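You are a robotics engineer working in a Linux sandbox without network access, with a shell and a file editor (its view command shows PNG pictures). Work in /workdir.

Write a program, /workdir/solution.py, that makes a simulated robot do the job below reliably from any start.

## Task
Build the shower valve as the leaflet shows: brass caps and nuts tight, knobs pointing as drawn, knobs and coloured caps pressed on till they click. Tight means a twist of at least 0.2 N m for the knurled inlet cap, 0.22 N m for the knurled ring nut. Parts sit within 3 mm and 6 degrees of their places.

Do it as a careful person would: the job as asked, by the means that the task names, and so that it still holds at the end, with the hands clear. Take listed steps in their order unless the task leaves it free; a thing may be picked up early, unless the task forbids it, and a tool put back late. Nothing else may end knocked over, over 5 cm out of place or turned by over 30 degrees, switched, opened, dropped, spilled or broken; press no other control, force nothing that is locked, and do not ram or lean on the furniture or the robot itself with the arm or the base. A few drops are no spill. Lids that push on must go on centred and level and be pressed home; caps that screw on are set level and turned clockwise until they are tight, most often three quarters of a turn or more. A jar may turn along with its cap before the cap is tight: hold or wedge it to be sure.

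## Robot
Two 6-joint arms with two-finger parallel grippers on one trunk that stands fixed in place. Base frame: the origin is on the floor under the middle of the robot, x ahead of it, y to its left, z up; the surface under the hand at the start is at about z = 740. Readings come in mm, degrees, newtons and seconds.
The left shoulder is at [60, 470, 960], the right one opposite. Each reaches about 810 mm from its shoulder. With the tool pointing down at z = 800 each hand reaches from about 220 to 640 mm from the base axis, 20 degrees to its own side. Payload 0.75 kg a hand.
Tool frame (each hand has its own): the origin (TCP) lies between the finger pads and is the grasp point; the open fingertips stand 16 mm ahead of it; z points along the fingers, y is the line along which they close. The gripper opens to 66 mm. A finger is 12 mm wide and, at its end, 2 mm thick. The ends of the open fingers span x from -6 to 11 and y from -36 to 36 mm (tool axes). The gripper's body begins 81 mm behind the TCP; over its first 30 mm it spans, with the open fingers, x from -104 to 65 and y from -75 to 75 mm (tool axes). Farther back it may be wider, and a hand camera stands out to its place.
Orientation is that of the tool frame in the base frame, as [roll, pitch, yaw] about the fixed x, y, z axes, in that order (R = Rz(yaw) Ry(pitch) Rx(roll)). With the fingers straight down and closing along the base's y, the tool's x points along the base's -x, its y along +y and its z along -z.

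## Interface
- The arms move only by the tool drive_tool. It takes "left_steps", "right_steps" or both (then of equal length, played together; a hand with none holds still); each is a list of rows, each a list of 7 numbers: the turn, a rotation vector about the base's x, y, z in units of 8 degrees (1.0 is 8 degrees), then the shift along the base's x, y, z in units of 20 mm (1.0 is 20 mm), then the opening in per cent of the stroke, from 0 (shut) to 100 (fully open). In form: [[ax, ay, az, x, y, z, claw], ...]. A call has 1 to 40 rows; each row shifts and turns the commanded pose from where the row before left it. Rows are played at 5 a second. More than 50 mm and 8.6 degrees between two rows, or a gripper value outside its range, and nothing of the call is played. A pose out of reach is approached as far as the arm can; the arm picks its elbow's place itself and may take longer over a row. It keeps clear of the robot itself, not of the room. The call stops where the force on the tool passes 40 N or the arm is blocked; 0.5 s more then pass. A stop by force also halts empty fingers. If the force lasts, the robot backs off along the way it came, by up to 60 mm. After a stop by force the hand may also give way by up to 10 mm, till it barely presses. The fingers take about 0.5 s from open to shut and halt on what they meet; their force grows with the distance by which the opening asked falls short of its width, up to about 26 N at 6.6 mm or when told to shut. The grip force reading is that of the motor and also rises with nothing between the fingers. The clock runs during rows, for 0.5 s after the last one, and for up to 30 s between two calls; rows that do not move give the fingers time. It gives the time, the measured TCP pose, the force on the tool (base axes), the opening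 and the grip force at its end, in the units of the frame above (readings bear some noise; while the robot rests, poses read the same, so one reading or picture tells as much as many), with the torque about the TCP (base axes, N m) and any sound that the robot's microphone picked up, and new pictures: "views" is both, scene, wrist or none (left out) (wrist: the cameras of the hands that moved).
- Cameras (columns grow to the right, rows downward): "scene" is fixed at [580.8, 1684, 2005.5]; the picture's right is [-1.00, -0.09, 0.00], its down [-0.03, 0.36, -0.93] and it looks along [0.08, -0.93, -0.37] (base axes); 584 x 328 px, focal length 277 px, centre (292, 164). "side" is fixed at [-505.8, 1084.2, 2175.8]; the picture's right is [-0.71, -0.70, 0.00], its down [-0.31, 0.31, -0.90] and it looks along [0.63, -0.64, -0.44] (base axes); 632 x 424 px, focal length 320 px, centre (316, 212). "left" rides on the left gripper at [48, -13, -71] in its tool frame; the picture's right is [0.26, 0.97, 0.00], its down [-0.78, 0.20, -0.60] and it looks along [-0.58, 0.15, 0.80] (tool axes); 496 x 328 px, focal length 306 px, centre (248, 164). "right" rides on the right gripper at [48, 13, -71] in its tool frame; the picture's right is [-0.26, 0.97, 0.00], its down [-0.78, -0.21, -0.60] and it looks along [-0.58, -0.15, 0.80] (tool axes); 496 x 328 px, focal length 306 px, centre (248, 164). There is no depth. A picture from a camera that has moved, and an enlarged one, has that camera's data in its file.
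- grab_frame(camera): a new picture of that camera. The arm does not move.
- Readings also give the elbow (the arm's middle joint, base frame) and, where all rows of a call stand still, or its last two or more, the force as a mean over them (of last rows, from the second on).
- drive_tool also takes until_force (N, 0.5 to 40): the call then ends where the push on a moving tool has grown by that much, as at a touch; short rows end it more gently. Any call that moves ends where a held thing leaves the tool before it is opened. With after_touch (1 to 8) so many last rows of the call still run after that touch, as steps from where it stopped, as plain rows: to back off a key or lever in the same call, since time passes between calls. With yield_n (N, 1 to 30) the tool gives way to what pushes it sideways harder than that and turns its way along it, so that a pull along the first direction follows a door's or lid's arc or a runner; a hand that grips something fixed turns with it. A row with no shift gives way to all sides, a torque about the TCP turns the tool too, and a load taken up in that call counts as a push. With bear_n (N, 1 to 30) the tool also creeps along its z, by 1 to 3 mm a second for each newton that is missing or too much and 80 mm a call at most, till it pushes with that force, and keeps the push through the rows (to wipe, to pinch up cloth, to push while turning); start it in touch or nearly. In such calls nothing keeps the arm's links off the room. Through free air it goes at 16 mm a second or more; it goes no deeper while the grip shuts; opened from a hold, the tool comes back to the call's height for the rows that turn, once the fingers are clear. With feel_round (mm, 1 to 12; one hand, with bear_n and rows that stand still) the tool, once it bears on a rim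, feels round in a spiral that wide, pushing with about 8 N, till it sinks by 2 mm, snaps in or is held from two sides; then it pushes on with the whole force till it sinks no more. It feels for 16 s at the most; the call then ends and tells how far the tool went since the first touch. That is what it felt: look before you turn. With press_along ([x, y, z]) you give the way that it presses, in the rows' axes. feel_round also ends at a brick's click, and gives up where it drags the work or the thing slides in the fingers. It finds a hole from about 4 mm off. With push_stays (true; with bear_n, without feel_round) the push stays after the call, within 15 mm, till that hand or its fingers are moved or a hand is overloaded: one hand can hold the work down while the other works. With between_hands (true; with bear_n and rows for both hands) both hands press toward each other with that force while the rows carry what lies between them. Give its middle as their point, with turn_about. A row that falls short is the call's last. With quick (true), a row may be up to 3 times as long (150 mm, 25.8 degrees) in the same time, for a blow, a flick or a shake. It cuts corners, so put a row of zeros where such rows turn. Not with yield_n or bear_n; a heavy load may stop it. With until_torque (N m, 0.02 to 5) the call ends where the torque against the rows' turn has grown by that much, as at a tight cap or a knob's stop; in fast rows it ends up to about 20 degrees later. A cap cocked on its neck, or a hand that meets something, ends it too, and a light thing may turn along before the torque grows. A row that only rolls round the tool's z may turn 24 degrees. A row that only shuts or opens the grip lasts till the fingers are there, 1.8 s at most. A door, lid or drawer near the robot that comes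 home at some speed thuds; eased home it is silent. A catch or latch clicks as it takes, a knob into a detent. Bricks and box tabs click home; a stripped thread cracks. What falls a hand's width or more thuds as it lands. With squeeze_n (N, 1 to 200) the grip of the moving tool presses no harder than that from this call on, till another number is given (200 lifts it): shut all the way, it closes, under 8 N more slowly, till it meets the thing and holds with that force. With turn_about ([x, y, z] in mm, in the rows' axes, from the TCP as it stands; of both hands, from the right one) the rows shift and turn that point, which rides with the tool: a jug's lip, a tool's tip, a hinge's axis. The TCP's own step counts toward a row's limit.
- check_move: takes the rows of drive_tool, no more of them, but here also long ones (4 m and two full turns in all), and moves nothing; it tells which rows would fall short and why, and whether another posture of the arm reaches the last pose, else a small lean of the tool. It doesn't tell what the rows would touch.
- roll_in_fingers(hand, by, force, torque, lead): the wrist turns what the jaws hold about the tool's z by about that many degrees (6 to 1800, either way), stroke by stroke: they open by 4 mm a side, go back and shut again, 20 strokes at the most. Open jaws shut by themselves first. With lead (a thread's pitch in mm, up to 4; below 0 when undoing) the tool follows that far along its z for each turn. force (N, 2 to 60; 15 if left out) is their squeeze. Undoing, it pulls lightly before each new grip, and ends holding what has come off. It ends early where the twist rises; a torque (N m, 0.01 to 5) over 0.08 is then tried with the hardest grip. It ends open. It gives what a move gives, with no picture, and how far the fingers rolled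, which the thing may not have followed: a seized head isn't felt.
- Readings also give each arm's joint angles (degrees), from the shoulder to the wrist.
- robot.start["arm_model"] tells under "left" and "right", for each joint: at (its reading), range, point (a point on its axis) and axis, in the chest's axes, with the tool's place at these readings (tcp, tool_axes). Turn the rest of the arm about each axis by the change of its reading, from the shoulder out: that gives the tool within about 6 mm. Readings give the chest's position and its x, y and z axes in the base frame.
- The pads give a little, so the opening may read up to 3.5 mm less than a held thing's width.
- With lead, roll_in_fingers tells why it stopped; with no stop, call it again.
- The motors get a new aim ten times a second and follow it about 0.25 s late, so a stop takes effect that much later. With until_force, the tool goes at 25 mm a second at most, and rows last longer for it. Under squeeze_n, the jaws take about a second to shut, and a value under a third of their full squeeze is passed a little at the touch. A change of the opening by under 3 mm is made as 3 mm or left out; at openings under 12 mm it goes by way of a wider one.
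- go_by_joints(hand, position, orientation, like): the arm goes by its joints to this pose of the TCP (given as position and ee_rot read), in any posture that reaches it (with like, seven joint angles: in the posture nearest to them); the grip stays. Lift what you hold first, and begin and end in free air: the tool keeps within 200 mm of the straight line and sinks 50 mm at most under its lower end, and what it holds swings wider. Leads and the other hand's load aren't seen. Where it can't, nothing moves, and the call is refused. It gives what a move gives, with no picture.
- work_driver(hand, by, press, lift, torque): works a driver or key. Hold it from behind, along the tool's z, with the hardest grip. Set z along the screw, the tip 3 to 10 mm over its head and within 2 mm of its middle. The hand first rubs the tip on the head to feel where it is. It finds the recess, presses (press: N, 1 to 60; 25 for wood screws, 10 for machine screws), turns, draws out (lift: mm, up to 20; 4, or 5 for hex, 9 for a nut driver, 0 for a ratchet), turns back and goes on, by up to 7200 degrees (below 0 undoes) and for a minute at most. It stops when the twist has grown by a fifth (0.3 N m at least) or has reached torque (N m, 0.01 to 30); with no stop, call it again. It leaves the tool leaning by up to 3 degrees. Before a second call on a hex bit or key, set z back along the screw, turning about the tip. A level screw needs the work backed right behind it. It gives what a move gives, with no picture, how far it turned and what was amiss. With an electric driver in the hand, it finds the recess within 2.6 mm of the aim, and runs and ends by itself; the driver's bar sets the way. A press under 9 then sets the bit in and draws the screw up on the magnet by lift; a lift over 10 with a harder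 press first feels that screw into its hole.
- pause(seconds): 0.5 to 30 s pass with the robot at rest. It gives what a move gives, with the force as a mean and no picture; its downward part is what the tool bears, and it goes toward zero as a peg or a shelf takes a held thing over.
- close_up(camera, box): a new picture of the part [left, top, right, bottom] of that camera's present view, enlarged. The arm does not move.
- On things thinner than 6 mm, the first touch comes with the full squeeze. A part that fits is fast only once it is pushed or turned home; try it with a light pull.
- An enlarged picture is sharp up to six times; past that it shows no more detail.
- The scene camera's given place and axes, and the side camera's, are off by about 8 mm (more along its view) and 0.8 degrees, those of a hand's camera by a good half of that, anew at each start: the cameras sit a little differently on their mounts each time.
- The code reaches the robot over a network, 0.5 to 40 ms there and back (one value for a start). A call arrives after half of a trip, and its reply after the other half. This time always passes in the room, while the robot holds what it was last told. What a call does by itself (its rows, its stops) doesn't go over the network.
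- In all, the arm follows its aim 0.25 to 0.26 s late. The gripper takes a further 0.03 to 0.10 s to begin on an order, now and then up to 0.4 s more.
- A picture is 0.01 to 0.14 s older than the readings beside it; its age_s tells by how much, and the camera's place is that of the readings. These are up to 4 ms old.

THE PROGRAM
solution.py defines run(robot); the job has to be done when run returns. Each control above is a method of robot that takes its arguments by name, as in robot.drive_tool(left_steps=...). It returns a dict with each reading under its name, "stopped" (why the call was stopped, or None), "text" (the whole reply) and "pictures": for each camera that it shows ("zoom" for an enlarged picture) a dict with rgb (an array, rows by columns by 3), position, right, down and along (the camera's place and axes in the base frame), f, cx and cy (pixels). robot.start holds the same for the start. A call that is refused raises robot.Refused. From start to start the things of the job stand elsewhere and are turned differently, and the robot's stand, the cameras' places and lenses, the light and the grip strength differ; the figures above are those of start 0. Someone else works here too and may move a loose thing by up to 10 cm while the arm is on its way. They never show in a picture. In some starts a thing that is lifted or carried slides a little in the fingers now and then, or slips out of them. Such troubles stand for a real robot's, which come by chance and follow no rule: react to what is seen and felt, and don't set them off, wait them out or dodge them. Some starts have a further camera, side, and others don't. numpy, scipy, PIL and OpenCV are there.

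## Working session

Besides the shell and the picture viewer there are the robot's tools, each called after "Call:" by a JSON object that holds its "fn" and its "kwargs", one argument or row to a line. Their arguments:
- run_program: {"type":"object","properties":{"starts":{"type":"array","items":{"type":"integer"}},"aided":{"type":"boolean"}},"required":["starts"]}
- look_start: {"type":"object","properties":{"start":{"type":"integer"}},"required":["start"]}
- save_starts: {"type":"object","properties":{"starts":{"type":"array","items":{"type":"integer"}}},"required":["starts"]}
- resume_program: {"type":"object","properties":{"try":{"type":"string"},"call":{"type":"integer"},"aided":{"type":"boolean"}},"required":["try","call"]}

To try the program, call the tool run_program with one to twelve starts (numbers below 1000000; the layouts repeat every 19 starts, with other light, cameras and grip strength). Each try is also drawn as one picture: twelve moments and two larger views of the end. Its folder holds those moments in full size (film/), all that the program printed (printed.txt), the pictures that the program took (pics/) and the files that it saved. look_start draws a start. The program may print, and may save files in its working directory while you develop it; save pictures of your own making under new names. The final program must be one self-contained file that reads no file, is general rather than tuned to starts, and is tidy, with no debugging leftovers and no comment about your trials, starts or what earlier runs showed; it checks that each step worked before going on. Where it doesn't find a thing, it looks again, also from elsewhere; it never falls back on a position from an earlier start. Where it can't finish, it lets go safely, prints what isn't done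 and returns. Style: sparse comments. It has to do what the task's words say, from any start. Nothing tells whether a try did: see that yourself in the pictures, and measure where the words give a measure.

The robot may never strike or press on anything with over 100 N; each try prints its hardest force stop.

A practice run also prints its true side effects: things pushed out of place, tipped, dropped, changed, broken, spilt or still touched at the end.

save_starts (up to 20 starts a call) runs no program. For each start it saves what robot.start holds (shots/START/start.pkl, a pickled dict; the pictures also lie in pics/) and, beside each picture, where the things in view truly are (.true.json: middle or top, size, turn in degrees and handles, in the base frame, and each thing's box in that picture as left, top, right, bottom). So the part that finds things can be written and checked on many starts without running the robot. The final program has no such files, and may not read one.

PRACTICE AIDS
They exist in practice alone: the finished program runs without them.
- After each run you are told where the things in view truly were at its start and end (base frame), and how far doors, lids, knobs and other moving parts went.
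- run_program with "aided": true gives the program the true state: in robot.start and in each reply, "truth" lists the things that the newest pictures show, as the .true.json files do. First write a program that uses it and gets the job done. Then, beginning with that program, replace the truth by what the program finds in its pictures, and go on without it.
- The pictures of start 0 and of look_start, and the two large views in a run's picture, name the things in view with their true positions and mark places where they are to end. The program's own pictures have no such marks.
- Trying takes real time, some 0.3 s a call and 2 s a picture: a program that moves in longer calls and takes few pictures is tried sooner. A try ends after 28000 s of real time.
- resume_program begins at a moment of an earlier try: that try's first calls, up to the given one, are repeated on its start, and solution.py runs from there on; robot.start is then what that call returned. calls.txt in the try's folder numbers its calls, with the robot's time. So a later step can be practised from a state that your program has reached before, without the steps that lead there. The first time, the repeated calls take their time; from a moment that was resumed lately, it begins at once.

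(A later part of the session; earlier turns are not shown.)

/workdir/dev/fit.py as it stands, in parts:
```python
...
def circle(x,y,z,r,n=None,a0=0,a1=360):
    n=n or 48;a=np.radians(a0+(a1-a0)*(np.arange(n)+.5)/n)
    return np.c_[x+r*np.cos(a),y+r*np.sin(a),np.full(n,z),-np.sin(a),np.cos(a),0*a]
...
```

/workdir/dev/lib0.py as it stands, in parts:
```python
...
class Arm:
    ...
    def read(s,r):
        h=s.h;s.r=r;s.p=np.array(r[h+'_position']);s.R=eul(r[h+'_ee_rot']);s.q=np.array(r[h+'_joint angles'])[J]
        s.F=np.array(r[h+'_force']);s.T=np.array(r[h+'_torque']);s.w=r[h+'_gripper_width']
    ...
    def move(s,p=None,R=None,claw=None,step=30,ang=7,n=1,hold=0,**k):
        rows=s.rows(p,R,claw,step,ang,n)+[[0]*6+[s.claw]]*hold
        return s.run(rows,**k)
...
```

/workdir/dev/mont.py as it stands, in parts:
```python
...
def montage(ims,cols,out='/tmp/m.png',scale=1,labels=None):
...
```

```bash
mkdir -p /workdir/dev/src; cd /workdir/dev; cat > src/a_kin.py <<'E'
"""Builds the shower valve with both arms, guided by the two hand cameras."""
import cv2
import numpy as np
from scipy.optimize import least_squares
from scipy.spatial.transform import Rotation

# ---------------------------------------------------------------- geometry

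X, Y, Z = np.eye(3)
DOWN = np.diag([-1.0, 1.0, -1.0])
DEG = np.pi / 180
norm = np.linalg.norm


def unit(v):
    return v / (norm(v, axis=-1, keepdims=True) + 1e-12)


def rot(v):
    return Rotation.from_rotvec(v).as_matrix()


def rotvec(R):
    return Rotation.from_matrix(R).as_rotvec()


def wrap(a):
    return (a + np.pi) % (2 * np.pi) - np.pi


def angle(a, b):
    return np.arccos(np.clip(unit(a) @ unit(b), -1, 1))


def heading(v):
    return np.arctan2(v[1], v[0])


def swing(a, b):
    """The shortest turn that takes direction a to direction b."""
    axis = np.cross(a, b)
    return rot(unit(axis if norm(axis) > 1e-9 else np.cross(a, X + 0.1 * Y)) * angle(a, b))


def pose(p=(0, 0, 0), R=None):
    T = np.eye(4)
    T[:3, 3] = p
    if R is not None:
        T[:3, :3] = R
    return T


def inv(T):
    return pose(-T[:3, :3].T @ T[:3, 3], T[:3, :3].T)


def apply(T, P):
    return np.asarray(P, float) @ T[:3, :3].T + T[:3, 3]


def nudge(T, d):
    """T shifted by d[:3] and turned about its own origin by d[3:], in the outer axes."""
    return pose(T[:3, 3] + d[:3], rot(d[3:]) @ T[:3, :3])


def gap(A, B):
    """The nudge that takes B to A."""
    return np.r_[A[:3, 3] - B[:3, 3], rotvec(A[:3, :3] @ B[:3, :3].T)]


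def raised(T, dz):
    return pose((0, 0, dz)) @ T


def spun(a):
    return pose(R=rot(a * Z))


# -------------------------------------------------------------- kinematics

UPPER, CRANK, FORE, HAND = 305.85, np.arctan2(60, 300), 300.0, 199.7
FLANGE = np.array([[0.0, 0, 1], [0, 1, 0], [-1, 0, 0]])
LOW = np.array([-120, -60, 30, -110, 16, -168]) * DEG
HIGH = np.array([120, 77, 165, 110, 120, 168]) * DEG


def axis_turn(k, a):
    R = np.eye(3)
    i, j = (k + 1) % 3, (k + 2) % 3
    R[i, i] = R[j, j] = np.cos(a)
    R[j, i], R[i, j] = np.sin(a), -np.sin(a)
    return R


def forward(q):
    """The tool's pose, counted from the shoulder."""
    R = axis_turn(2, q[0])
    a, b = q[1] + CRANK, q[1] + q[2]
    wrist = R @ (UPPER * np.sin(a) + FORE * np.sin(b), 0, UPPER * np.cos(a) + FORE * np.cos(b))
    R = R @ axis_turn(1, b - np.pi / 2) @ axis_turn(0, q[3]) @ axis_turn(1, q[4])
    R = R @ axis_turn(0, q[5]) @ FLANGE
    return pose(wrist + HAND * R[:, 2], R)


def inverse(T):
    """Joint angles for a pose counted from the shoulder; a straight elbow if it is too far."""
    w = T[:3, 3] - HAND * T[:3, 2]
    bend = np.arccos(np.clip((w @ w - UPPER ** 2 - FORE ** 2) / (2 * UPPER * FORE), -1, 1))
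    lift = np.arctan2(norm(w[:2]), w[2]) - np.arctan2(FORE * np.sin(bend), UPPER + FORE * np.cos(bend))
    R = axis_turn(2, heading(w)) @ axis_turn(1, lift + bend - np.pi / 2)
    R = R.T @ T[:3, :3] @ FLANGE.T
    return np.array([heading(w), lift - CRANK, bend + CRANK, np.arctan2(R[1, 0], -R[2, 0]),
                     np.arccos(np.clip(R[0, 0], -1, 1)), np.arctan2(R[0, 1], R[0, 2])])


def leverage(q):
    """How far the arm's weight pulls on each joint, in half metres."""
    hand = 0.2 * np.sin(q[1] + q[2] + q[4] * np.cos(q[3]))
    fore = 0.6 * np.sin(q[1] + q[2]) + hand
    return np.array([0, 0.75 * np.sin(q[1] + CRANK) + fore, fore, 0, hand, 0])
E
python3 - <<'E'
import pickle
exec(open('/workdir/dev/src/a_kin.py').read())
for s in (0,13):
  st=pickle.load(open(f'/workdir/shots/{s}/start.pkl','rb'))
  for h,y in(('left',470),('right',-470)):
    T=pose(np.array(st[h+'_position'])-(60,y,960),Rotation.from_euler('xyz',st[h+'_ee_rot'],degrees=True).as_matrix())
    q=inverse(T);print(np.round(q/DEG,2),st[h+'_joint angles'],np.abs(forward(q)-T).max())
print(st['arm_model']['left'])
print(st.keys())
print(st['pictures']['left'].keys(), {k:v for k,v in st['pictures']['left'].items() if k!='rgb'})
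E
```

```text
[-1.216e+01  3.680e+00  8.996e+01 -3.000e-02  8.697e+01 -1.216e+01] [12.2, 3.8, 0.0, 89.9, 0.0, 86.9, 12.1] 5.684341886080802e-14
[ 5.614e+01  3.643e+01  5.422e+01 -6.000e-02  9.015e+01  5.603e+01] [56.1, 36.5, 0.0, 54.2, 0.0, 90.1, 56.0] 2.842170943040401e-14
[-1.1350e+01 -1.0470e+01  1.0104e+02  1.0000e-01  8.9950e+01 -1.1240e+01] [11.3, -10.3, 0.0, 100.9, -0.1, 90.1, 11.2] 5.684341886080802e-14
[ 58.34  49.81  29.78   0.   101.36  58.24] [58.3, 49.9, 0.0, 29.6, 0.0, 101.4, 58.2] 5.684341886080802e-14
{'at': [11.34, -10.35, 0.0, 100.89, -0.07, 90.05, 11.19], 'range': [[-175.0, 175.0], [-104.0, 70.0], [0.0, 0.0], [2.0, 178.0], [-175.0, 175.0], [-105.0, 126.0], [-175.0, 175.0]], 'point': [[60.0, 470.0, -48.0], [60.0, 470.0, 0.0], [60.0, 470.0, 0.0], [64.6, 469.1, 305.8], [260.7, 429.8, 303.9], [358.7, 410.1, 303.0], [357.7, 410.4, 198.2]], 'axis': [[0.0, 0.0, -1.0], [0.1966, 0.9805, 0.0], [0.0, 0.0, 0.0], [0.1966, 0.9805, 0.0], [-0.9804, 0.1966, 0.0095], [0.1966, 0.9805, 0.0012], [0.0099, -0.0033, 0.9999]], 'slides': [False, False, False, False, False, False, False], 'tcp': [356.8, 410.7, 103.2], 'tool_axes': [[-1.0, 0.0018, 0.0091], [0.0019, 1.0, 0.0032], [-0.0091, 0.0033, -1.0]]}
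dict_keys(['stopped', 'text', 't', 'left_position', 'left_ee_rot', 'left_force', 'left_torque', 'left_gripper_width', 'left_finger_force', 'left_joint angles', 'left_elbow', 'right_position', 'right_ee_rot', 'right_force', 'right_torque', 'right_gripper_width', 'right_finger_force', 'right_joint angles', 'right_elbow', 'chest position', 'chest axes', 'head pan, tilt', 'pictures', 'arm_model'])
dict_keys(['position', 'right', 'down', 'along', 'f', 'cx', 'cy', 'age_s', 'rgb']) {'position': array([ 309.7,  398. , 1135.4]), 'right': array([-0.253 ,  0.9675,  0.0061]), 'down': array([0.7822, 0.2008, 0.5899]), 'along': array([ 0.5695,  0.154 , -0.8075]), 'f': 306.4, 'cx': 248.0, 'cy': 164.0, 'age_s': 0.106}
```

```bash
cd /workdir; cat > solution.py <<'E'
import pickle
exec(open('/workdir/dev/src/a_kin.py').read())
def run(robot):
    LOG=[]
    for h,y in(('left',470),('right',-470)):
        S=pose((60,y,960))
        def rd(r): return inverse(inv(S)@pose(r[h+'_position'],Rotation.from_euler('xyz',r[h+'_ee_rot'],degrees=True).as_matrix()))
        q=rd(robot.start); c=[q.copy()]
        def go(qn,tag,ease=False,hold=0):
            d=gap(forward(qn),forward(c[0]));n=int(max(norm(d[:3])/30,norm(d[3:])/DEG/6,np.abs(qn-c[0]).max()/DEG/6))+1
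            ts=np.arange(1,n+1)/n
            rows=[];P=forward(c[0])
            for t in ts:
                N=forward(c[0]+(qn-c[0])*t);d=gap(N,P);P=N;rows.append([*map(float,d[3:]/DEG/8),*map(float,d[:3]/20),100])
            rows+=[[0]*6+[100]]*hold
            r=robot.drive_tool(**{h+'_steps':rows});c[0]=qn.copy();LOG.append((h,tag,qn.copy(),rd(r),r['t'],r[h+'_force'],r[h+'_torque']))
            if r['stopped']:print(r['stopped'])
        st=np.array([.12,.4,.25,.1,.15,.15])*DEG
        for rad,z,lean in([(300,900,0),(450,870,0),(560,870,0),(640,880,35)] if h=='left' else [(450,870,0)]):
            a=-np.sign(y)*0.3
            q0=inverse(spun(a)@pose((rad,0,z-960),rot(-lean*DEG*Y)@DOWN))
            go(q0+5*st,'far');go(c[0],'wait');go(q0-6*st,'big');go(c[0],'wait');go(c[0],'wait',hold=10)
            for k in range(12):go(c[0]+st,'up')
            for k in range(12):go(c[0]-st,'down')
            for k in range(3):
                go(c[0]+12*st,'bigup');go(c[0],'wait');go(c[0]-12*st,'bigdown');go(c[0],'wait')
        go(inverse(pose((250,0,0),DOWN)),'home')
    pickle.dump(LOG,open('log.pkl','wb'))
E
```

```text
(no output)
```

Call:
{"fn": "run_program", "kwargs": {
  "starts": [13]
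}}

```text
start 13: the program ran to its end; ended at 185 s after 207 calls; force stops 0; side effects: none; picture: runs/009_start13/film.png
truly, at the start (base frame, mm): shower valve body middle [365.0, 123.0, 770.0], turned 158.0 degrees; check valve insert middle [368.0, 498.0, 760.0], turned -171.0 degrees; chrome sleeve middle [381.0, -129.0, 770.0], turned 97.0 degrees; chrome sleeve middle [259.0, -372.0, 769.0], turned -32.0 degrees; thermostat cartridge middle [464.0, 555.0, 758.0], turned 55.0 degrees; flow cartridge middle [429.0, 299.0, 780.0], turned 27.0 degrees; stop ring middle [409.0, 421.0, 753.0], turned 154.0 degrees; cover plate middle [464.0, -240.0, 760.0], turned -87.0 degrees; knurled inlet cap middle [514.0, 318.0, 760.0], turned 129.0 degrees; knurled inlet cap middle [288.0, 283.0, 760.0], turned 137.0 degrees; knurled ring nut middle [442.0, 510.0, 753.0], turned 91.0 degrees; knurled ring nut middle [295.0, 403.0, 756.0], turned -102.0 degrees; temperature knob middle [300.0, -126.0, 764.0], turned -139.0 degrees; lever knob middle [286.0, -251.0, 764.0], turned -87.0 degrees; index cap middle [325.0, -337.0, 755.0], turned 114.0 degrees; valve parts board middle [380.0, 375.0, 744.0], turned -90.0 degrees
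truly, at the end (base frame, mm): shower valve body middle [365.0, 123.0, 770.0], turned 158.0 degrees; check valve insert middle [368.0, 498.0, 760.0], turned -171.0 degrees; chrome sleeve middle [381.0, -129.0, 770.0], turned 97.0 degrees; chrome sleeve middle [259.0, -372.0, 769.0], turned -32.0 degrees; thermostat cartridge middle [464.0, 555.0, 758.0], turned 55.0 degrees; flow cartridge middle [429.0, 299.0, 780.0], turned 27.0 degrees; stop ring middle [409.0, 421.0, 753.0], turned 154.0 degrees; cover plate middle [464.0, -240.0, 760.0], turned -87.0 degrees; knurled inlet cap middle [514.0, 318.0, 760.0], turned 129.0 degrees; knurled inlet cap middle [288.0, 283.0, 760.0], turned 137.0 degrees; knurled ring nut middle [442.0, 510.0, 753.0], turned 91.0 degrees; knurled ring nut middle [295.0, 403.0, 756.0], turned -102.0 degrees; temperature knob middle [300.0, -126.0, 764.0], turned -139.0 degrees; lever knob middle [286.0, -251.0, 764.0], turned -87.0 degrees; index cap middle [325.0, -337.0, 755.0], turned 114.0 degrees; index cap middle [387.0, -331.0, 755.0], turned 126.0 degrees
```

```bash
cd /workdir; python3 - <<'E'
import pickle,numpy as np,cv2
np.set_printoptions(precision=2,suppress=True,linewidth=200)
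L=pickle.load(open('runs/009_start13/log.pkl','rb'))
try:
    import matplotlib;print('mpl')
except Exception as e:print(e)
D=np.pi/180
img=np.full((1250,1800,3),255,np.uint8)
blocks=[i for i,l in enumerate(L) if l[1]=='far']
for b,i0 in enumerate(blocks):
    B=L[i0:i0+41]
    print(B[0][2]/D)
    for j in range(6):
        e=np.array([(l[3][j]-l[2][j])/D for l in B]);m=(e.max()+e.min())/2;k=[150,70,90,150,150,150][j]
        x0,y0=j*300+10,b*250+125
        cv2.putText(img,f"j{j} mid {m:.2f} half {(e.max()-e.min())/2:.2f}",(x0,y0-110),0,.45,(0,0,0))
        for g in np.arange(-1.5,1.51,.25):
            if abs(g*k)<105:cv2.line(img,(x0,int(y0-g*k)),(x0+280,int(y0-g*k)),(220,220,220))
        for i,(l,v) in enumerate(zip(B,e)):
            col={'up':(0,0,255),'down':(255,0,0),'wait':(0,160,0)}.get(l[1],(0,0,0))
            cv2.circle(img,(x0+i*7,int(y0-(v-m)*k)),3,col,-1)
cv2.imwrite('/tmp/m.png',img)
E
```

```text
No module named 'matplotlib'
[-16.59  -0.33 126.35   0.5   57.98   0.75]
[-16.59  27.32  92.84   0.5   63.84   0.75]
[-16.59  50.17  51.82   0.5   82.01   0.75]
[-16.59  43.38  69.71   0.5   35.91   0.75]
[17.79 27.32 92.84  0.5  63.84  0.75]
```

View /tmp/m.png

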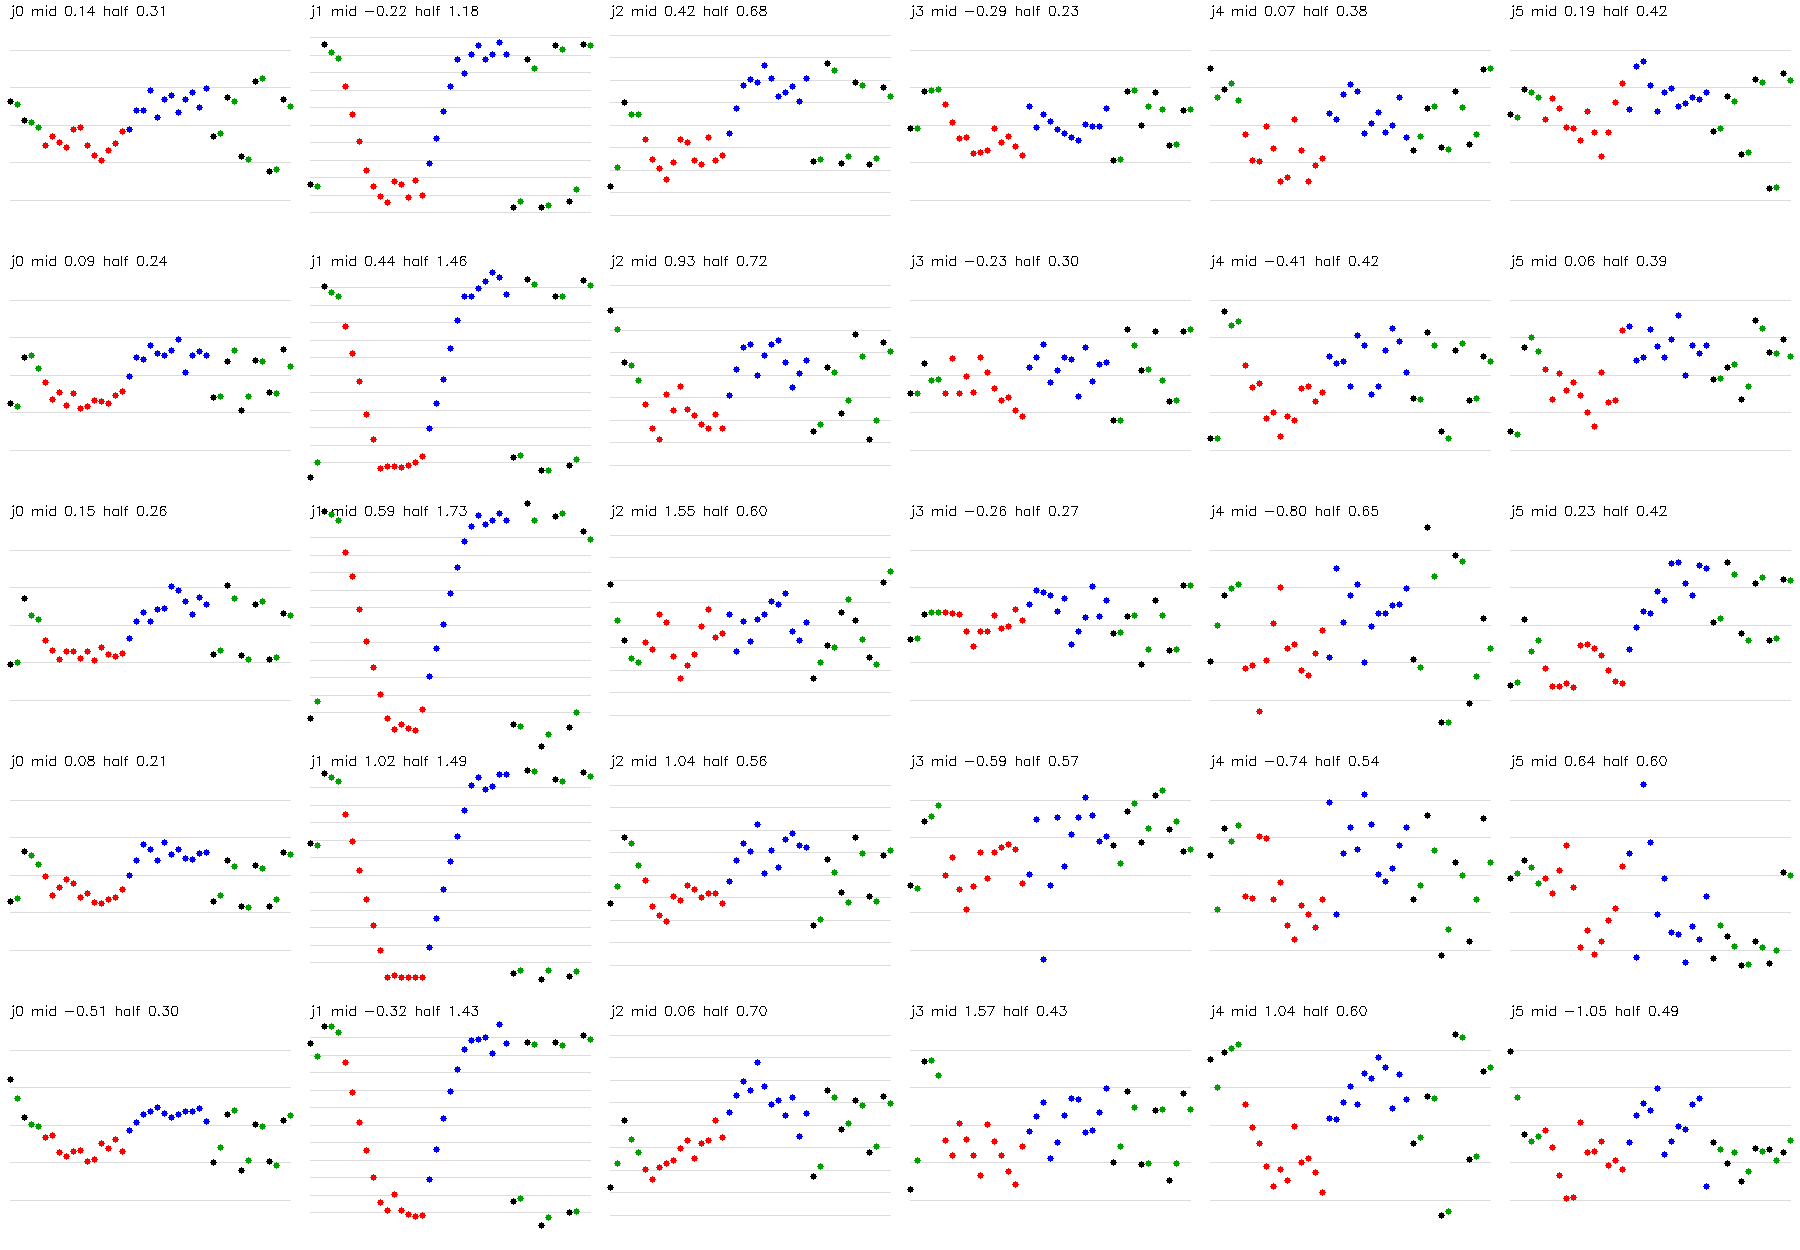

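```bash
cd /workdir/dev; head -c 700 ../runs/009_start13/calls.txt; python3 - <<'E'
import pickle
exec(open('/workdir/dev/src/a_kin.py').read())
np.set_printoptions(precision=3,suppress=True,linewidth=200)
L=[l for l in pickle.load(open('../runs/008_start13/log.pkl','rb')) if l['h']=='left']
S=pose((60,470,960));sg=np.array([-1,1,1,-1,1,-1])
E=[];E2=[];C=[];C2=[]
for l in L:
    q=l['q']*sg*DEG;T=S@forward(q);Tr=pose(l['p'],l['R'])
    w=l['p']-HAND*T[:3,2]
    q2=inverse(inv(S)@pose(l['p'],T[:3,:3]))
    if 'qc' in l: E.append(gap(Tr,T));E2.append((q2-q)/DEG)
    if 'pic' in l and not l['zoom']:
        c=l['pic'];R=np.array([c['right'],c['down'],c['along']]).T;Tc=pose(c['position'],R)
        for A,out in((pose(l['p'],T[:3,:3]),C),(Tr,C2)):
            M=inv(A)@Tc
            if not out:M0=M
            out.append(gap(M,M0))
k=np.r_[1,1,1,[1/DEG]*3]
print(np.mean(E,0)*k,np.std(E,0)*k);print(np.mean(E2,0),np.std(E2,0));print(np.std(C,0)*k,np.std(C2,0)*k)
E
```

```text
1 1.9 s drive_tool
2 2.6 s drive_tool
3 3.8 s drive_tool
4 4.5 s drive_tool
5 7.2 s drive_tool
6 7.9 s drive_tool
7 8.6 s drive_tool
8 9.4 s drive_tool
9 10.1 s drive_tool
10 10.8 s drive_tool
11 11.5 s drive_tool
12 12.2 s drive_tool
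13 13.0 s drive_tool
14 13.7 s drive_tool
15 14.4 s drive_tool
16 15.1 s drive_tool
17 15.8 s drive_tool
18 16.6 s drive_tool
19 17.3 s drive_tool
20 18.0 s drive_tool
21 18.7 s drive_tool
22 19.4 s drive_tool
23 20.1 s drive_tool
24 21.0 s drive_tool
25 21.7 s drive_tool
26 22.4 s drive_tool
27 23.1 s drive_tool
28 23.9 s drive_tool
29 24.6 s drive_tool
30 25.5 s drive_tool
31 26.2 s drive_tool
32 27.1 s drive_tool
33 27.8 s drive_tool
34 28.8 s drive_tool
35 [-0.328  0.143  0.21  -0.027  0.004  0.031] [0.271 0.222 0.273 0.063 0.056 0.052]
[-0.02  -0.077  0.079  0.001 -0.003 -0.021] [0.035 0.036 0.077 0.01  0.057 0.037]
[0.363 0.258 0.135 0.051 0.049 0.042] [0.383 0.246 0.13  0.044 0.039 0.03 ]
```

```bash
cd /workdir/dev; python3 - <<'E'
import pickle
exec(open('/workdir/dev/src/a_kin.py').read())
np.set_printoptions(precision=2,suppress=True,linewidth=200)
L=pickle.load(open('../runs/009_start13/log.pkl','rb'))
blocks=[i for i,l in enumerate(L) if l[1]=='far'][:4]
D=[]
for i0 in blocks:
    for k in(14,15,16,29,33,37):D.append((L[i0+k],1))
    for k in(2,26,27,28,31,35,39):D.append((L[i0+k],-1))
def res(x):
    r=[]
    for l,s in D:
        T=forward(l[2]);T=pose(T[:3,3]+x[:3],T[:3,:3]@rot(x[3:6]*DEG));qc=inverse(T);lv=leverage(l[3])
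        sag=np.array([0,x[6],x[7],0,x[8],0])*lv;band=x[9:15]+np.array([0,x[15],x[16],0,0,0])*lv
        r.append((l[3]-qc)/DEG-sag+s*band)
    return np.r_[np.ravel(r),x[:6]*.01]
s=least_squares(res,np.zeros(17));print(s.x);r=res(s.x)[:-6].reshape(4,-1,6);print(r.mean(1),r.std(1))
# scatter of TCP position in the steady phases
for i0 in blocks:
    for rg in(range(12,17),range(24,29)):
        e=np.array([gap(forward(L[i0+k][3]),forward(L[i0+k][2])) for k in rg]);print(e.std(0)*np.r_[1,1,1,[1/DEG]*3])
E
```

```text
[-0.18  0.04  4.62  0.18 -0.79  0.05  1.36  0.54  0.32  0.17  0.59  0.58  0.11  0.23  0.15  0.65 -0.42]
[[ 0.04 -0.04  0.04 -0.09 -0.04  0.01]
 [-0.01  0.02 -0.05 -0.04  0.02 -0.06]
 [ 0.07  0.    0.05 -0.04  0.02  0.14]
 [-0.01 -0.   -0.03  0.03  0.   -0.08]] [[0.08 0.11 0.14 0.09 0.12 0.16]
 [0.04 0.1  0.16 0.13 0.12 0.14]
 [0.05 0.14 0.31 0.1  0.21 0.17]
 [0.04 0.07 0.14 0.12 0.13 0.23]]
[0.48 0.28 0.27 0.09 0.13 0.09]
[0.25 0.53 0.47 0.07 0.13 0.04]
[0.22 0.14 0.51 0.04 0.09 0.17]
[0.7  0.35 0.43 0.11 0.12 0.03]
[0.64 0.3  1.34 0.06 0.2  0.1 ]
[0.95 0.36 0.65 0.09 0.15 0.05]
[0.15 0.19 0.28 0.07 0.05 0.11]
[0.38 0.1  1.33 0.09 0.22 0.09]
```

```bash
cd /workdir/dev
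sed -i 's/^HIGH = np.array(\[120, 77,/HIGH = np.array([120, 67,/; s/UPPER, CRANK, FORE, HAND = 305.85, np.arctan2(60, 300), 300.0, 199.7/UPPER, CRANK, FORE, HAND = 305.85, np.arctan2(60, 300), 300.0, 199.8/' src/a_kin.py
cat > src/b_arm.py <<'E'

# ------------------------------------------------------------------ motion

TIP = 16.0
STROKE = 66.0
SAG = np.array([0, 1.36, 0.54, 0, 0.3, 0]) * DEG
JITTER = np.array([0.05, 0.14, 0.13, 0.09, 0.11, 0.11]) * DEG


class Trouble(Exception):
    """A step did not work out; it may be tried again."""


def between(A, B, t):
    return nudge(A, t * gap(B, A))


def eased(n):
    """Fractions of a way for n full rows and two shorter ones at its end."""
    steps = np.r_[np.ones(n), 0.55, 0.2] if n > 1 else np.ones(1)
    return np.cumsum(steps) / steps.sum()


class Arm:
    """One arm. Poses are true ones: readings corrected by the measured joint offsets."""

    def __init__(self, robot, hand):
        self.robot, self.hand = robot, hand
        start = robot.start
        self.shoulder = pose(np.add(start["chest position"], start["arm_model"][hand]["point"][1]))
        self.offset = np.zeros(6)
        self.droop = np.zeros(6)
        self.friction = 1.0
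        self.claw = 100.0
        self.read(start)
        view = View(start["pictures"][hand])
        self.mount = inv(self.tool()) @ view.given
        self.aim = self.q - SAG * leverage(self.q)

    def read(self, reply):
        R = Rotation.from_euler("xyz", reply[self.hand + "_ee_rot"], degrees=True).as_matrix()
        self.q = inverse(inv(self.shoulder) @ pose(reply[self.hand + "_position"], R))
        self.width = reply[self.hand + "_gripper_width"]
        self.force = np.array(reply[self.hand + "_force"])
        self.reply = reply

    def tool(self, q=None):
        q = self.q if q is None else q
        return self.shoulder @ forward(q + self.offset + self.droop * leverage(q))

    def joints(self, T):
        q = inverse(inv(self.shoulder) @ T) - self.offset
        return q - self.droop * leverage(q)

    def margin(self, T):
        """How far the pose lies inside the joints' ranges; below zero it is out of reach."""
        q = self.joints(T)
        return min((q - LOW).min(), (HIGH - q).min())

    def band(self, q):
        """How far a joint's aim has to lead before friction lets it move."""
        return np.array([0.16, self.friction * (0.57 + 0.64 * leverage(q)[1]), 0.22, 0.1, 0.2, 0.13]) * DEG

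    def lead(self):
        return self.aim + SAG * leverage(self.q) - self.q

    def resync(self):
        band = self.band(self.q)
        self.aim += np.clip(self.lead(), -band, band) - self.lead()

    def drive(self, path, hold=0, touching=False, **options):
        """Plays one row for each set of joint angles, with sag and friction made up for."""
        at, lead, aim, rows = self.q.copy(), self.lead(), self.aim, []
        for q in path:
            moves = np.abs(q - at) > 0.03 * DEG
            lead = np.where(moves, np.sign(q - at) * self.band(q), lead)
            at = np.where(moves, q, at)
            goal = at + lead - SAG * leverage(at)
            d = gap(forward(goal), forward(aim))
            n = int(max(norm(d[:3]) / 49, norm(d[3:]) / (8.5 * DEG))) + 1
            rows += [[*d[3:] / n / (8 * DEG), *d[:3] / n / 20, self.claw]] * n
            aim = goal
        rows += [[0.0] * 6 + [self.claw]] * hold
        for i in range(0, len(rows), 40):
            steps = [[float(v) for v in row] for row in rows[i:i + 40]]
            self.read(self.robot.drive_tool(**{self.hand + "_steps": steps}, **options))
            if self.reply["stopped"]:
                break
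        self.aim = aim
        if self.reply["stopped"] or not touching:
            self.resync()
        return self.reply

    def line(self, T, step=12.0, **options):
        here = self.tool()
        d = gap(T, here)
        n = int(max(norm(d[:3]) / step, norm(d[3:]) / (6 * DEG))) + 1
        return self.drive([self.joints(between(here, T, t)) for t in eased(n)], **options)

    def settle(self, T, within=0.7, tries=5):
        """Closes in on a pose, moving only those joints that are worth their jitter."""
        weight = np.array([1, 1, 0.45, 45, 45, 25])
        for _ in range(tries):
            here = self.tool()
            error = weight * gap(T, here)
            if norm(error) < within:
                break
            J = np.array([weight * gap(self.tool(self.q + d), here) for d in np.eye(6) * 1e-4]).T * 1e4
            best = (np.inf, None)
            for mask in range(1, 64):
                use = [j for j in range(6) if mask >> j & 1]
                step = np.zeros(6)
                step[use] = np.linalg.lstsq(J[:, use], error, rcond=None)[0]
                cost = norm(J @ step - error) ** 2 + norm(J[:, use] * JITTER[use]) ** 2
                best = min(best, (cost, step), key=lambda b: b[0])
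            self.drive([self.q + best[1]])
        return norm(weight * gap(T, self.tool()))

    def grip(self, width, squeeze=200):
        self.claw = float(np.clip(100 * width / STROKE, 0, 100))
        self.drive([], hold=1, touching=True, squeeze_n=squeeze)
        return self.width
E
cat > src/c_view.py <<'E'
class View:
    def __init__(self, pic):
        R = np.array([pic["right"], pic["down"], pic["along"]], float).T
        self.given = pose(pic["position"], Rotation.from_matrix(R).as_matrix())
E
cd ..; cat > solution.py <<'E'
import pickle
for f in('a_kin','b_arm','c_view'):exec(open(f'/workdir/dev/src/{f}.py').read())
np.set_printoptions(precision=2,suppress=True,linewidth=200)
def run(robot):
    a=Arm(robot,'left')
    def body():
        r=robot.grab_frame(camera='scene');b=[t for t in r['truth'] if 'body' in t['name']][0];return b
    def show(tag,T): print(tag,gap(a.tool(),T)*np.r_[1,1,1,[1/DEG]*3],a.force,a.reply['left_torque'],a.width,a.reply['stopped'],a.reply['t'])
    b=body();B=pose(np.r_[b['centre'][:2],740],rot(b['yaw']*DEG*Z))@pose((0,-5,0))
    G=B@pose((0,0,18+16),rot(np.pi*Z)@DOWN)
    print(a.joints(G)/DEG)
    T=raised(G,80);a.line(T,35);show('above',T)
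    for i in range(3):a.settle(T,0.1,1);show('s',T)
    T=raised(G,20);a.line(T);show('above',T)
    a.line(G,5);show('at',G);a.settle(G);show('at',G)
    a.grip(0);show('grip',G);robot.grab_frame(camera='left')
    G=a.tool()
    T=pose((0,40,0))@G;a.line(T,5,touching=True);show('drag',T);print(body())
    T=nudge(T,np.r_[0,0,0,0,0,25*DEG]);a.line(T,5,touching=True);show('turn',T);print(body())
    T2=raised(T,40);a.line(T2,5,touching=True);show('lift',T2);print(body());r=robot.pause(seconds=1);print(r['left_force'])
    a.line(T,5,touching=True);show('down',T);print(body())
    T=nudge(T,np.r_[-20,30,0,0,0,20*DEG]);a.line(T,5,touching=True);show('turn',T);print(body())
    a.grip(66);a.line(raised(a.tool(),100));print(body())
E
```

```text
(no output)
```

Call:
{"fn": "run_program", "kwargs": {
  "starts": [13],
  "aided": true
}}

```text
start 13: the program ran to its end; ended at 31 s after 28 calls; force stops 0; side effects: none; picture: runs/010_start13/film.png
truly, at the start (base frame, mm): shower valve body middle [365.0, 123.0, 770.0], turned 158.0 degrees; check valve insert middle [368.0, 498.0, 760.0], turned -171.0 degrees; chrome sleeve middle [381.0, -129.0, 770.0], turned 97.0 degrees; chrome sleeve middle [259.0, -372.0, 769.0], turned -32.0 degrees; thermostat cartridge middle [464.0, 555.0, 758.0], turned 55.0 degrees; flow cartridge middle [429.0, 299.0, 780.0], turned 27.0 degrees; stop ring middle [409.0, 421.0, 753.0], turned 154.0 degrees; cover plate middle [464.0, -240.0, 760.0], turned -87.0 degrees; knurled inlet cap middle [514.0, 318.0, 760.0], turned 129.0 degrees; knurled inlet cap middle [288.0, 283.0, 760.0], turned 137.0 degrees; knurled ring nut middle [442.0, 510.0, 753.0], turned 91.0 degrees; knurled ring nut middle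 [295.0, 403.0, 756.0], turned -102.0 degrees; temperature knob middle [300.0, -126.0, 764.0], turned -139.0 degrees; lever knob middle [286.0, -251.0, 764.0], turned -87.0 degrees; index cap middle [325.0, -337.0, 755.0], turned 114.0 degrees; valve parts board middle [380.0, 375.0, 744.0], turned -90.0 degrees
truly, at the end (base frame, mm): shower valve body middle [352.0, 189.0, 770.0], turned -177.0 degrees; chrome sleeve middle [381.0, -129.0, 770.0], turned 97.0 degrees; chrome sleeve middle [259.0, -372.0, 769.0], turned -32.0 degrees; thermostat cartridge middle [464.0, 555.0, 758.0], turned 55.0 degrees; cover plate middle [464.0, -240.0, 760.0], turned -87.0 degrees; knurled inlet cap middle [288.0, 283.0, 760.0], turned 137.0 degrees; knurled ring nut middle [442.0, 510.0, 753.0], turned 91.0 degrees; knurled ring nut middle [295.0, 403.0, 756.0], turned -102.0 degrees; temperature knob middle [300.0, -126.0, 764.0], turned -139.0 degrees; lever knob middle [286.0, -251.0, 764.0], turned -87.0 degrees; index cap middle [325.0, -337.0, 755.0], turned 114.0 degrees; valve parts board middle [380.0, 375.0, 744.0], turned -90.0 degrees; valve trim board middle [374.0, -246.0, 748.0], turned -87.0 degrees; shower valve leaflet middle [695.0, 48.0, 873.0], turned -90.0 degrees; lead board middle [665.0, 470.0, 744.0], turned -90.0 degrees
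[-48.12  36.81  92.59   0.    50.61 -26.12]
above [-1.07  1.26 -3.5   0.32  0.52  0.3 ] [-1.9  1.9  1. ] [0.11, 0.04, 0.01] 66.0 None 3.2
s [-0.37 -0.44 -2.3  -0.11  0.26 -0.1 ] [ 1.1 -1.8 -2.2] [0.07, 0.04, -0.03] 66.0 None 3.9
s [-0.17 -0.24  0.1  -0.06  0.13 -0.2 ] [-0.6  0.2 -2.8] [-0.05, -0.03, 0.02] 66.0 None 4.6
s [-0.07 -0.34  0.5  -0.06  0.13 -0.2 ] [ 0.9 -0.4 -2.3] [-0.03, -0.02, -0.05] 66.0 None 5.3
above [ 2.13 -2.44  2.8  -0.2  -0.24  0.4 ] [ 0.4 -1.1  1.4] [0.04, 0.06, 0.0] 66.0 None 7.6
at [-0.57  0.26 -0.7  -0.    0.    0.1 ] [0.2 0.2 1.8] [0.03, 0.07, 0.0] 66.0 None 9.5
at [-0.67 -0.34 -0.7  -0.26 -0.11  0.2 ] [ 0.4 -0.7  1.2] [-0.02, -0.01, -0.01] 66.0 None 13.3
grip [-1.17 -0.44 -1.4  -0.22 -0.02  0.3 ] [ 1.3 -0.7  4.6] [-0.22, 0.02, 0.01] 52.0 None 14.7
drag [ -5.9  -10.2    0.2   -0.93  -0.16  -1.  ] [  2.6 -14.1  -5.4] [0.2, -0.01, -0.02] 51.9 None 17.5
{'name': 'shower valve body', 'centre': [361.0, 152.0, 770.0], 'size': [250.0, 99.0, 60.0], 'yaw': 156.0, 'tilt': 0, 'foot_top_z': [740.0, 800.0]}
turn [-6.6 -4.1 -0.1 -0.1  0.2 -4.6] [-1.9 -6.1 -5.2] [-0.54, -0.17, -0.95] 56.4 None 19.4
{'name': 'shower valve body', 'centre': [363.0, 157.0, 770.0], 'size': [250.0, 99.0, 60.0], 'yaw': 163.0, 'tilt': 0, 'foot_top_z': [740.0, 800.0]}
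lift [-13.5    8.9  -30.6    2.87   3.22  -1.88] [  1.1  -2.9 -19.3] [-0.4, -0.12, -0.32] 54.2 None 22.1
{'name': 'shower valve body', 'centre': [359.0, 171.0, 771.0], 'size': [250.0, 99.0, 60.0], 'yaw': 171.0, 'tilt': 2, 'foot_top_z': [739.0, 804.0]}
[0.9, -3.6, -19.3]
down [-5.4   8.3   1.4   1.74  1.56 -2.42] [-14.5  17.2  20.4] [0.09, 0.4, -0.53] 53.6 None 25.5
{'name': 'shower valve body', 'centre': [362.0, 172.0, 770.0], 'size': [250.0, 99.0, 60.0], 'yaw': 173.0, 'tilt': 0, 'foot_top_z': [740.0, 800.0]}
turn [ 0.   -4.   -0.5  -0.67 -0.48 -3.4 ] [ 6.4 -9.1 -4.2] [0.16, 0.04, -0.68] 57.1 None 27.6
{'name': 'shower valve body', 'centre': [352.0, 188.0, 770.0], 'size': [250.0, 99.0, 60.0], 'yaw': -177.0, 'tilt': 0, 'foot_top_z': [740.0, 800.0]}
{'name': 'shower valve body', 'centre': [352.0, 189.0, 770.0], 'size': [250.0, 99.0, 60.0], 'yaw': -177.0, 'tilt': 0, 'foot_top_z': [740.0, 800.0]}
```

```bash
cd /workdir
cat > dev/layouts.py <<'E'
import json,glob,numpy as np,cv2
def truth(s):
    T={}
    for f in sorted(glob.glob(f'/workdir/shots/{s}/pics/*.true.json')):
        for t in json.load(open(f))['things']:T[(t['name'],tuple(t['centre']))]=t
    return list(T.values())
if __name__=='__main__':
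    ims=[]
    for s in range(19):
        im=np.full((250,470,3),255,np.uint8);P=lambda x,y:(int(235-y*.37),int(250-(x-120)*.37))
        for y in(470,-470):cv2.circle(im,P(60,y),int(570*.37),(200,200,255),1)
        for t in sorted(truth(s),key=lambda t:-t['size'][0]):
            c=t['centre'];a=np.radians(t['yaw']);u=np.array([np.cos(a),np.sin(a)])*t['size'][0]/2;v=np.array([-np.sin(a),np.cos(a)])*t['size'][1]/2
            col=(0,150,200) if 'body' in t['name'] else (0,160,0) if 'board' in t['name'] else (0,0,255) if t['tilt']>45 else (255,0,0) if t['tilt']>5 else (0,0,0)
            cv2.polylines(im,[np.array([P(*(c[:2]+i*u+j*v)) for i,j in((1,1),(1,-1),(-1,-1),(-1,1))])],True,col)
        cv2.putText(im,str(s),(5,15),0,.6,(0,0,0));cv2.rectangle(im,(0,0),(469,249),(0,0,0));ims.append(im)
    ims.append(ims[0]*0)
    cv2.imwrite('/tmp/m.png',np.vstack([np.hstack(ims[i:i+4]) for i in range(0,20,4)]))
E
python3 dev/layouts.py
```

```text
(no output)
```

View /tmp/m.png

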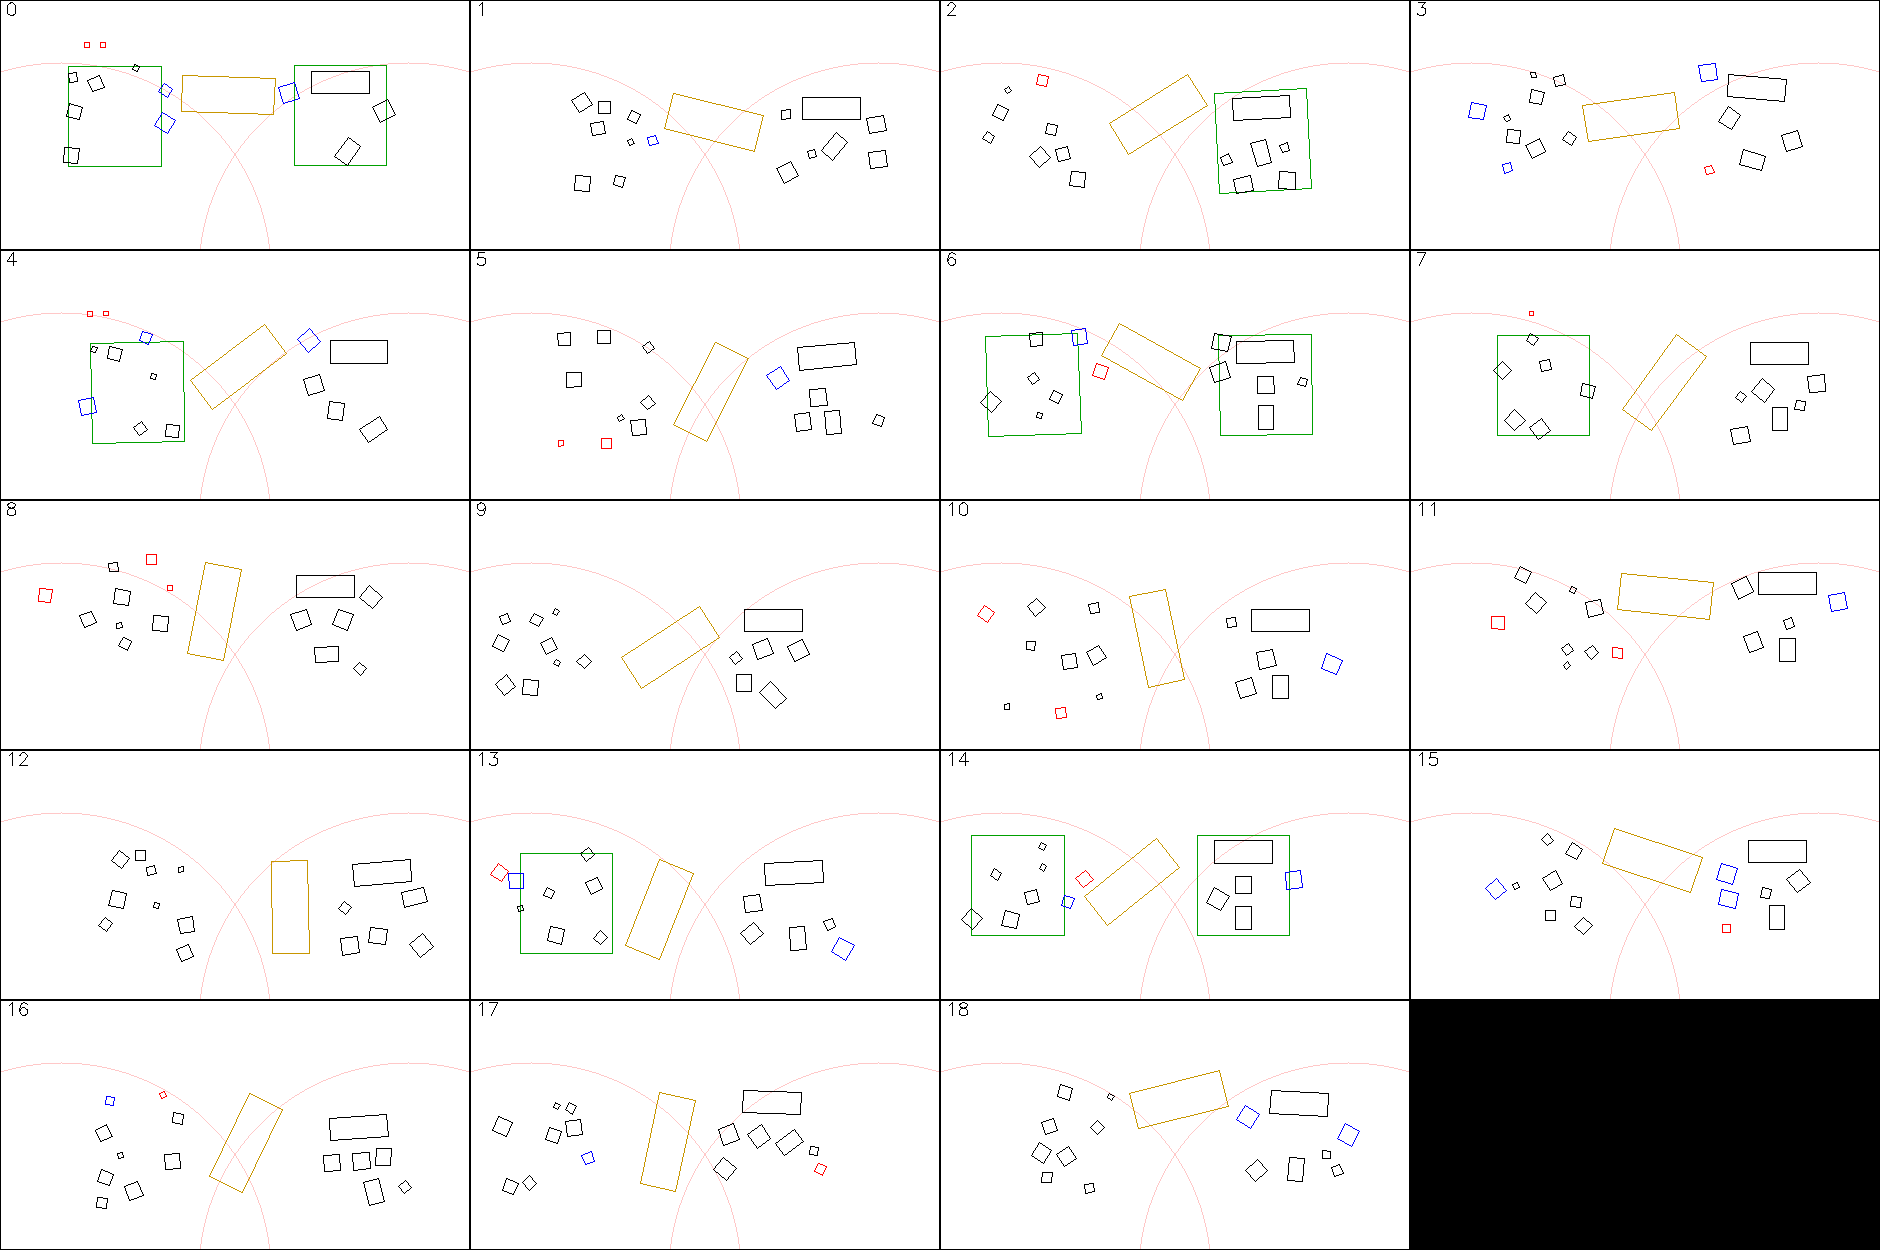

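```bash
cd /workdir; python3 - <<'E'
import sys,pickle; sys.path.insert(0,'dev')
import numpy as np
from mont import montage
L=[l for l in pickle.load(open('runs/008_start13/log.pkl','rb')) if 'pic' in l]
ims=[L[i]['pic']['rgb'] for i in (90,92,94,96)]
for s in (0,4):
    st=pickle.load(open(f'shots/{s}/start.pkl','rb'));ims+=[st['pictures'][h]['rgb'] for h in('left','right')]
M=[l for l in pickle.load(open('runs/006_start0/log.pkl','rb')) if 'pic' in l or l.get('pics')]
print(len(M),[k for k in M[0]])
P=[l['pic'] if 'pic' in l else l['pics'][l['h']] for l in M]
ims+=[P[i]['rgb'] for i in (0,2,len(P)-3,len(P)-1)]
montage([np.uint8(255*(i/255)**.8) for i in ims],4,scale=0.9)
E
```

```text
36 ['h', 'q', 'p', 'R', 'pic', 'truth', 'zoom', 'w']
```

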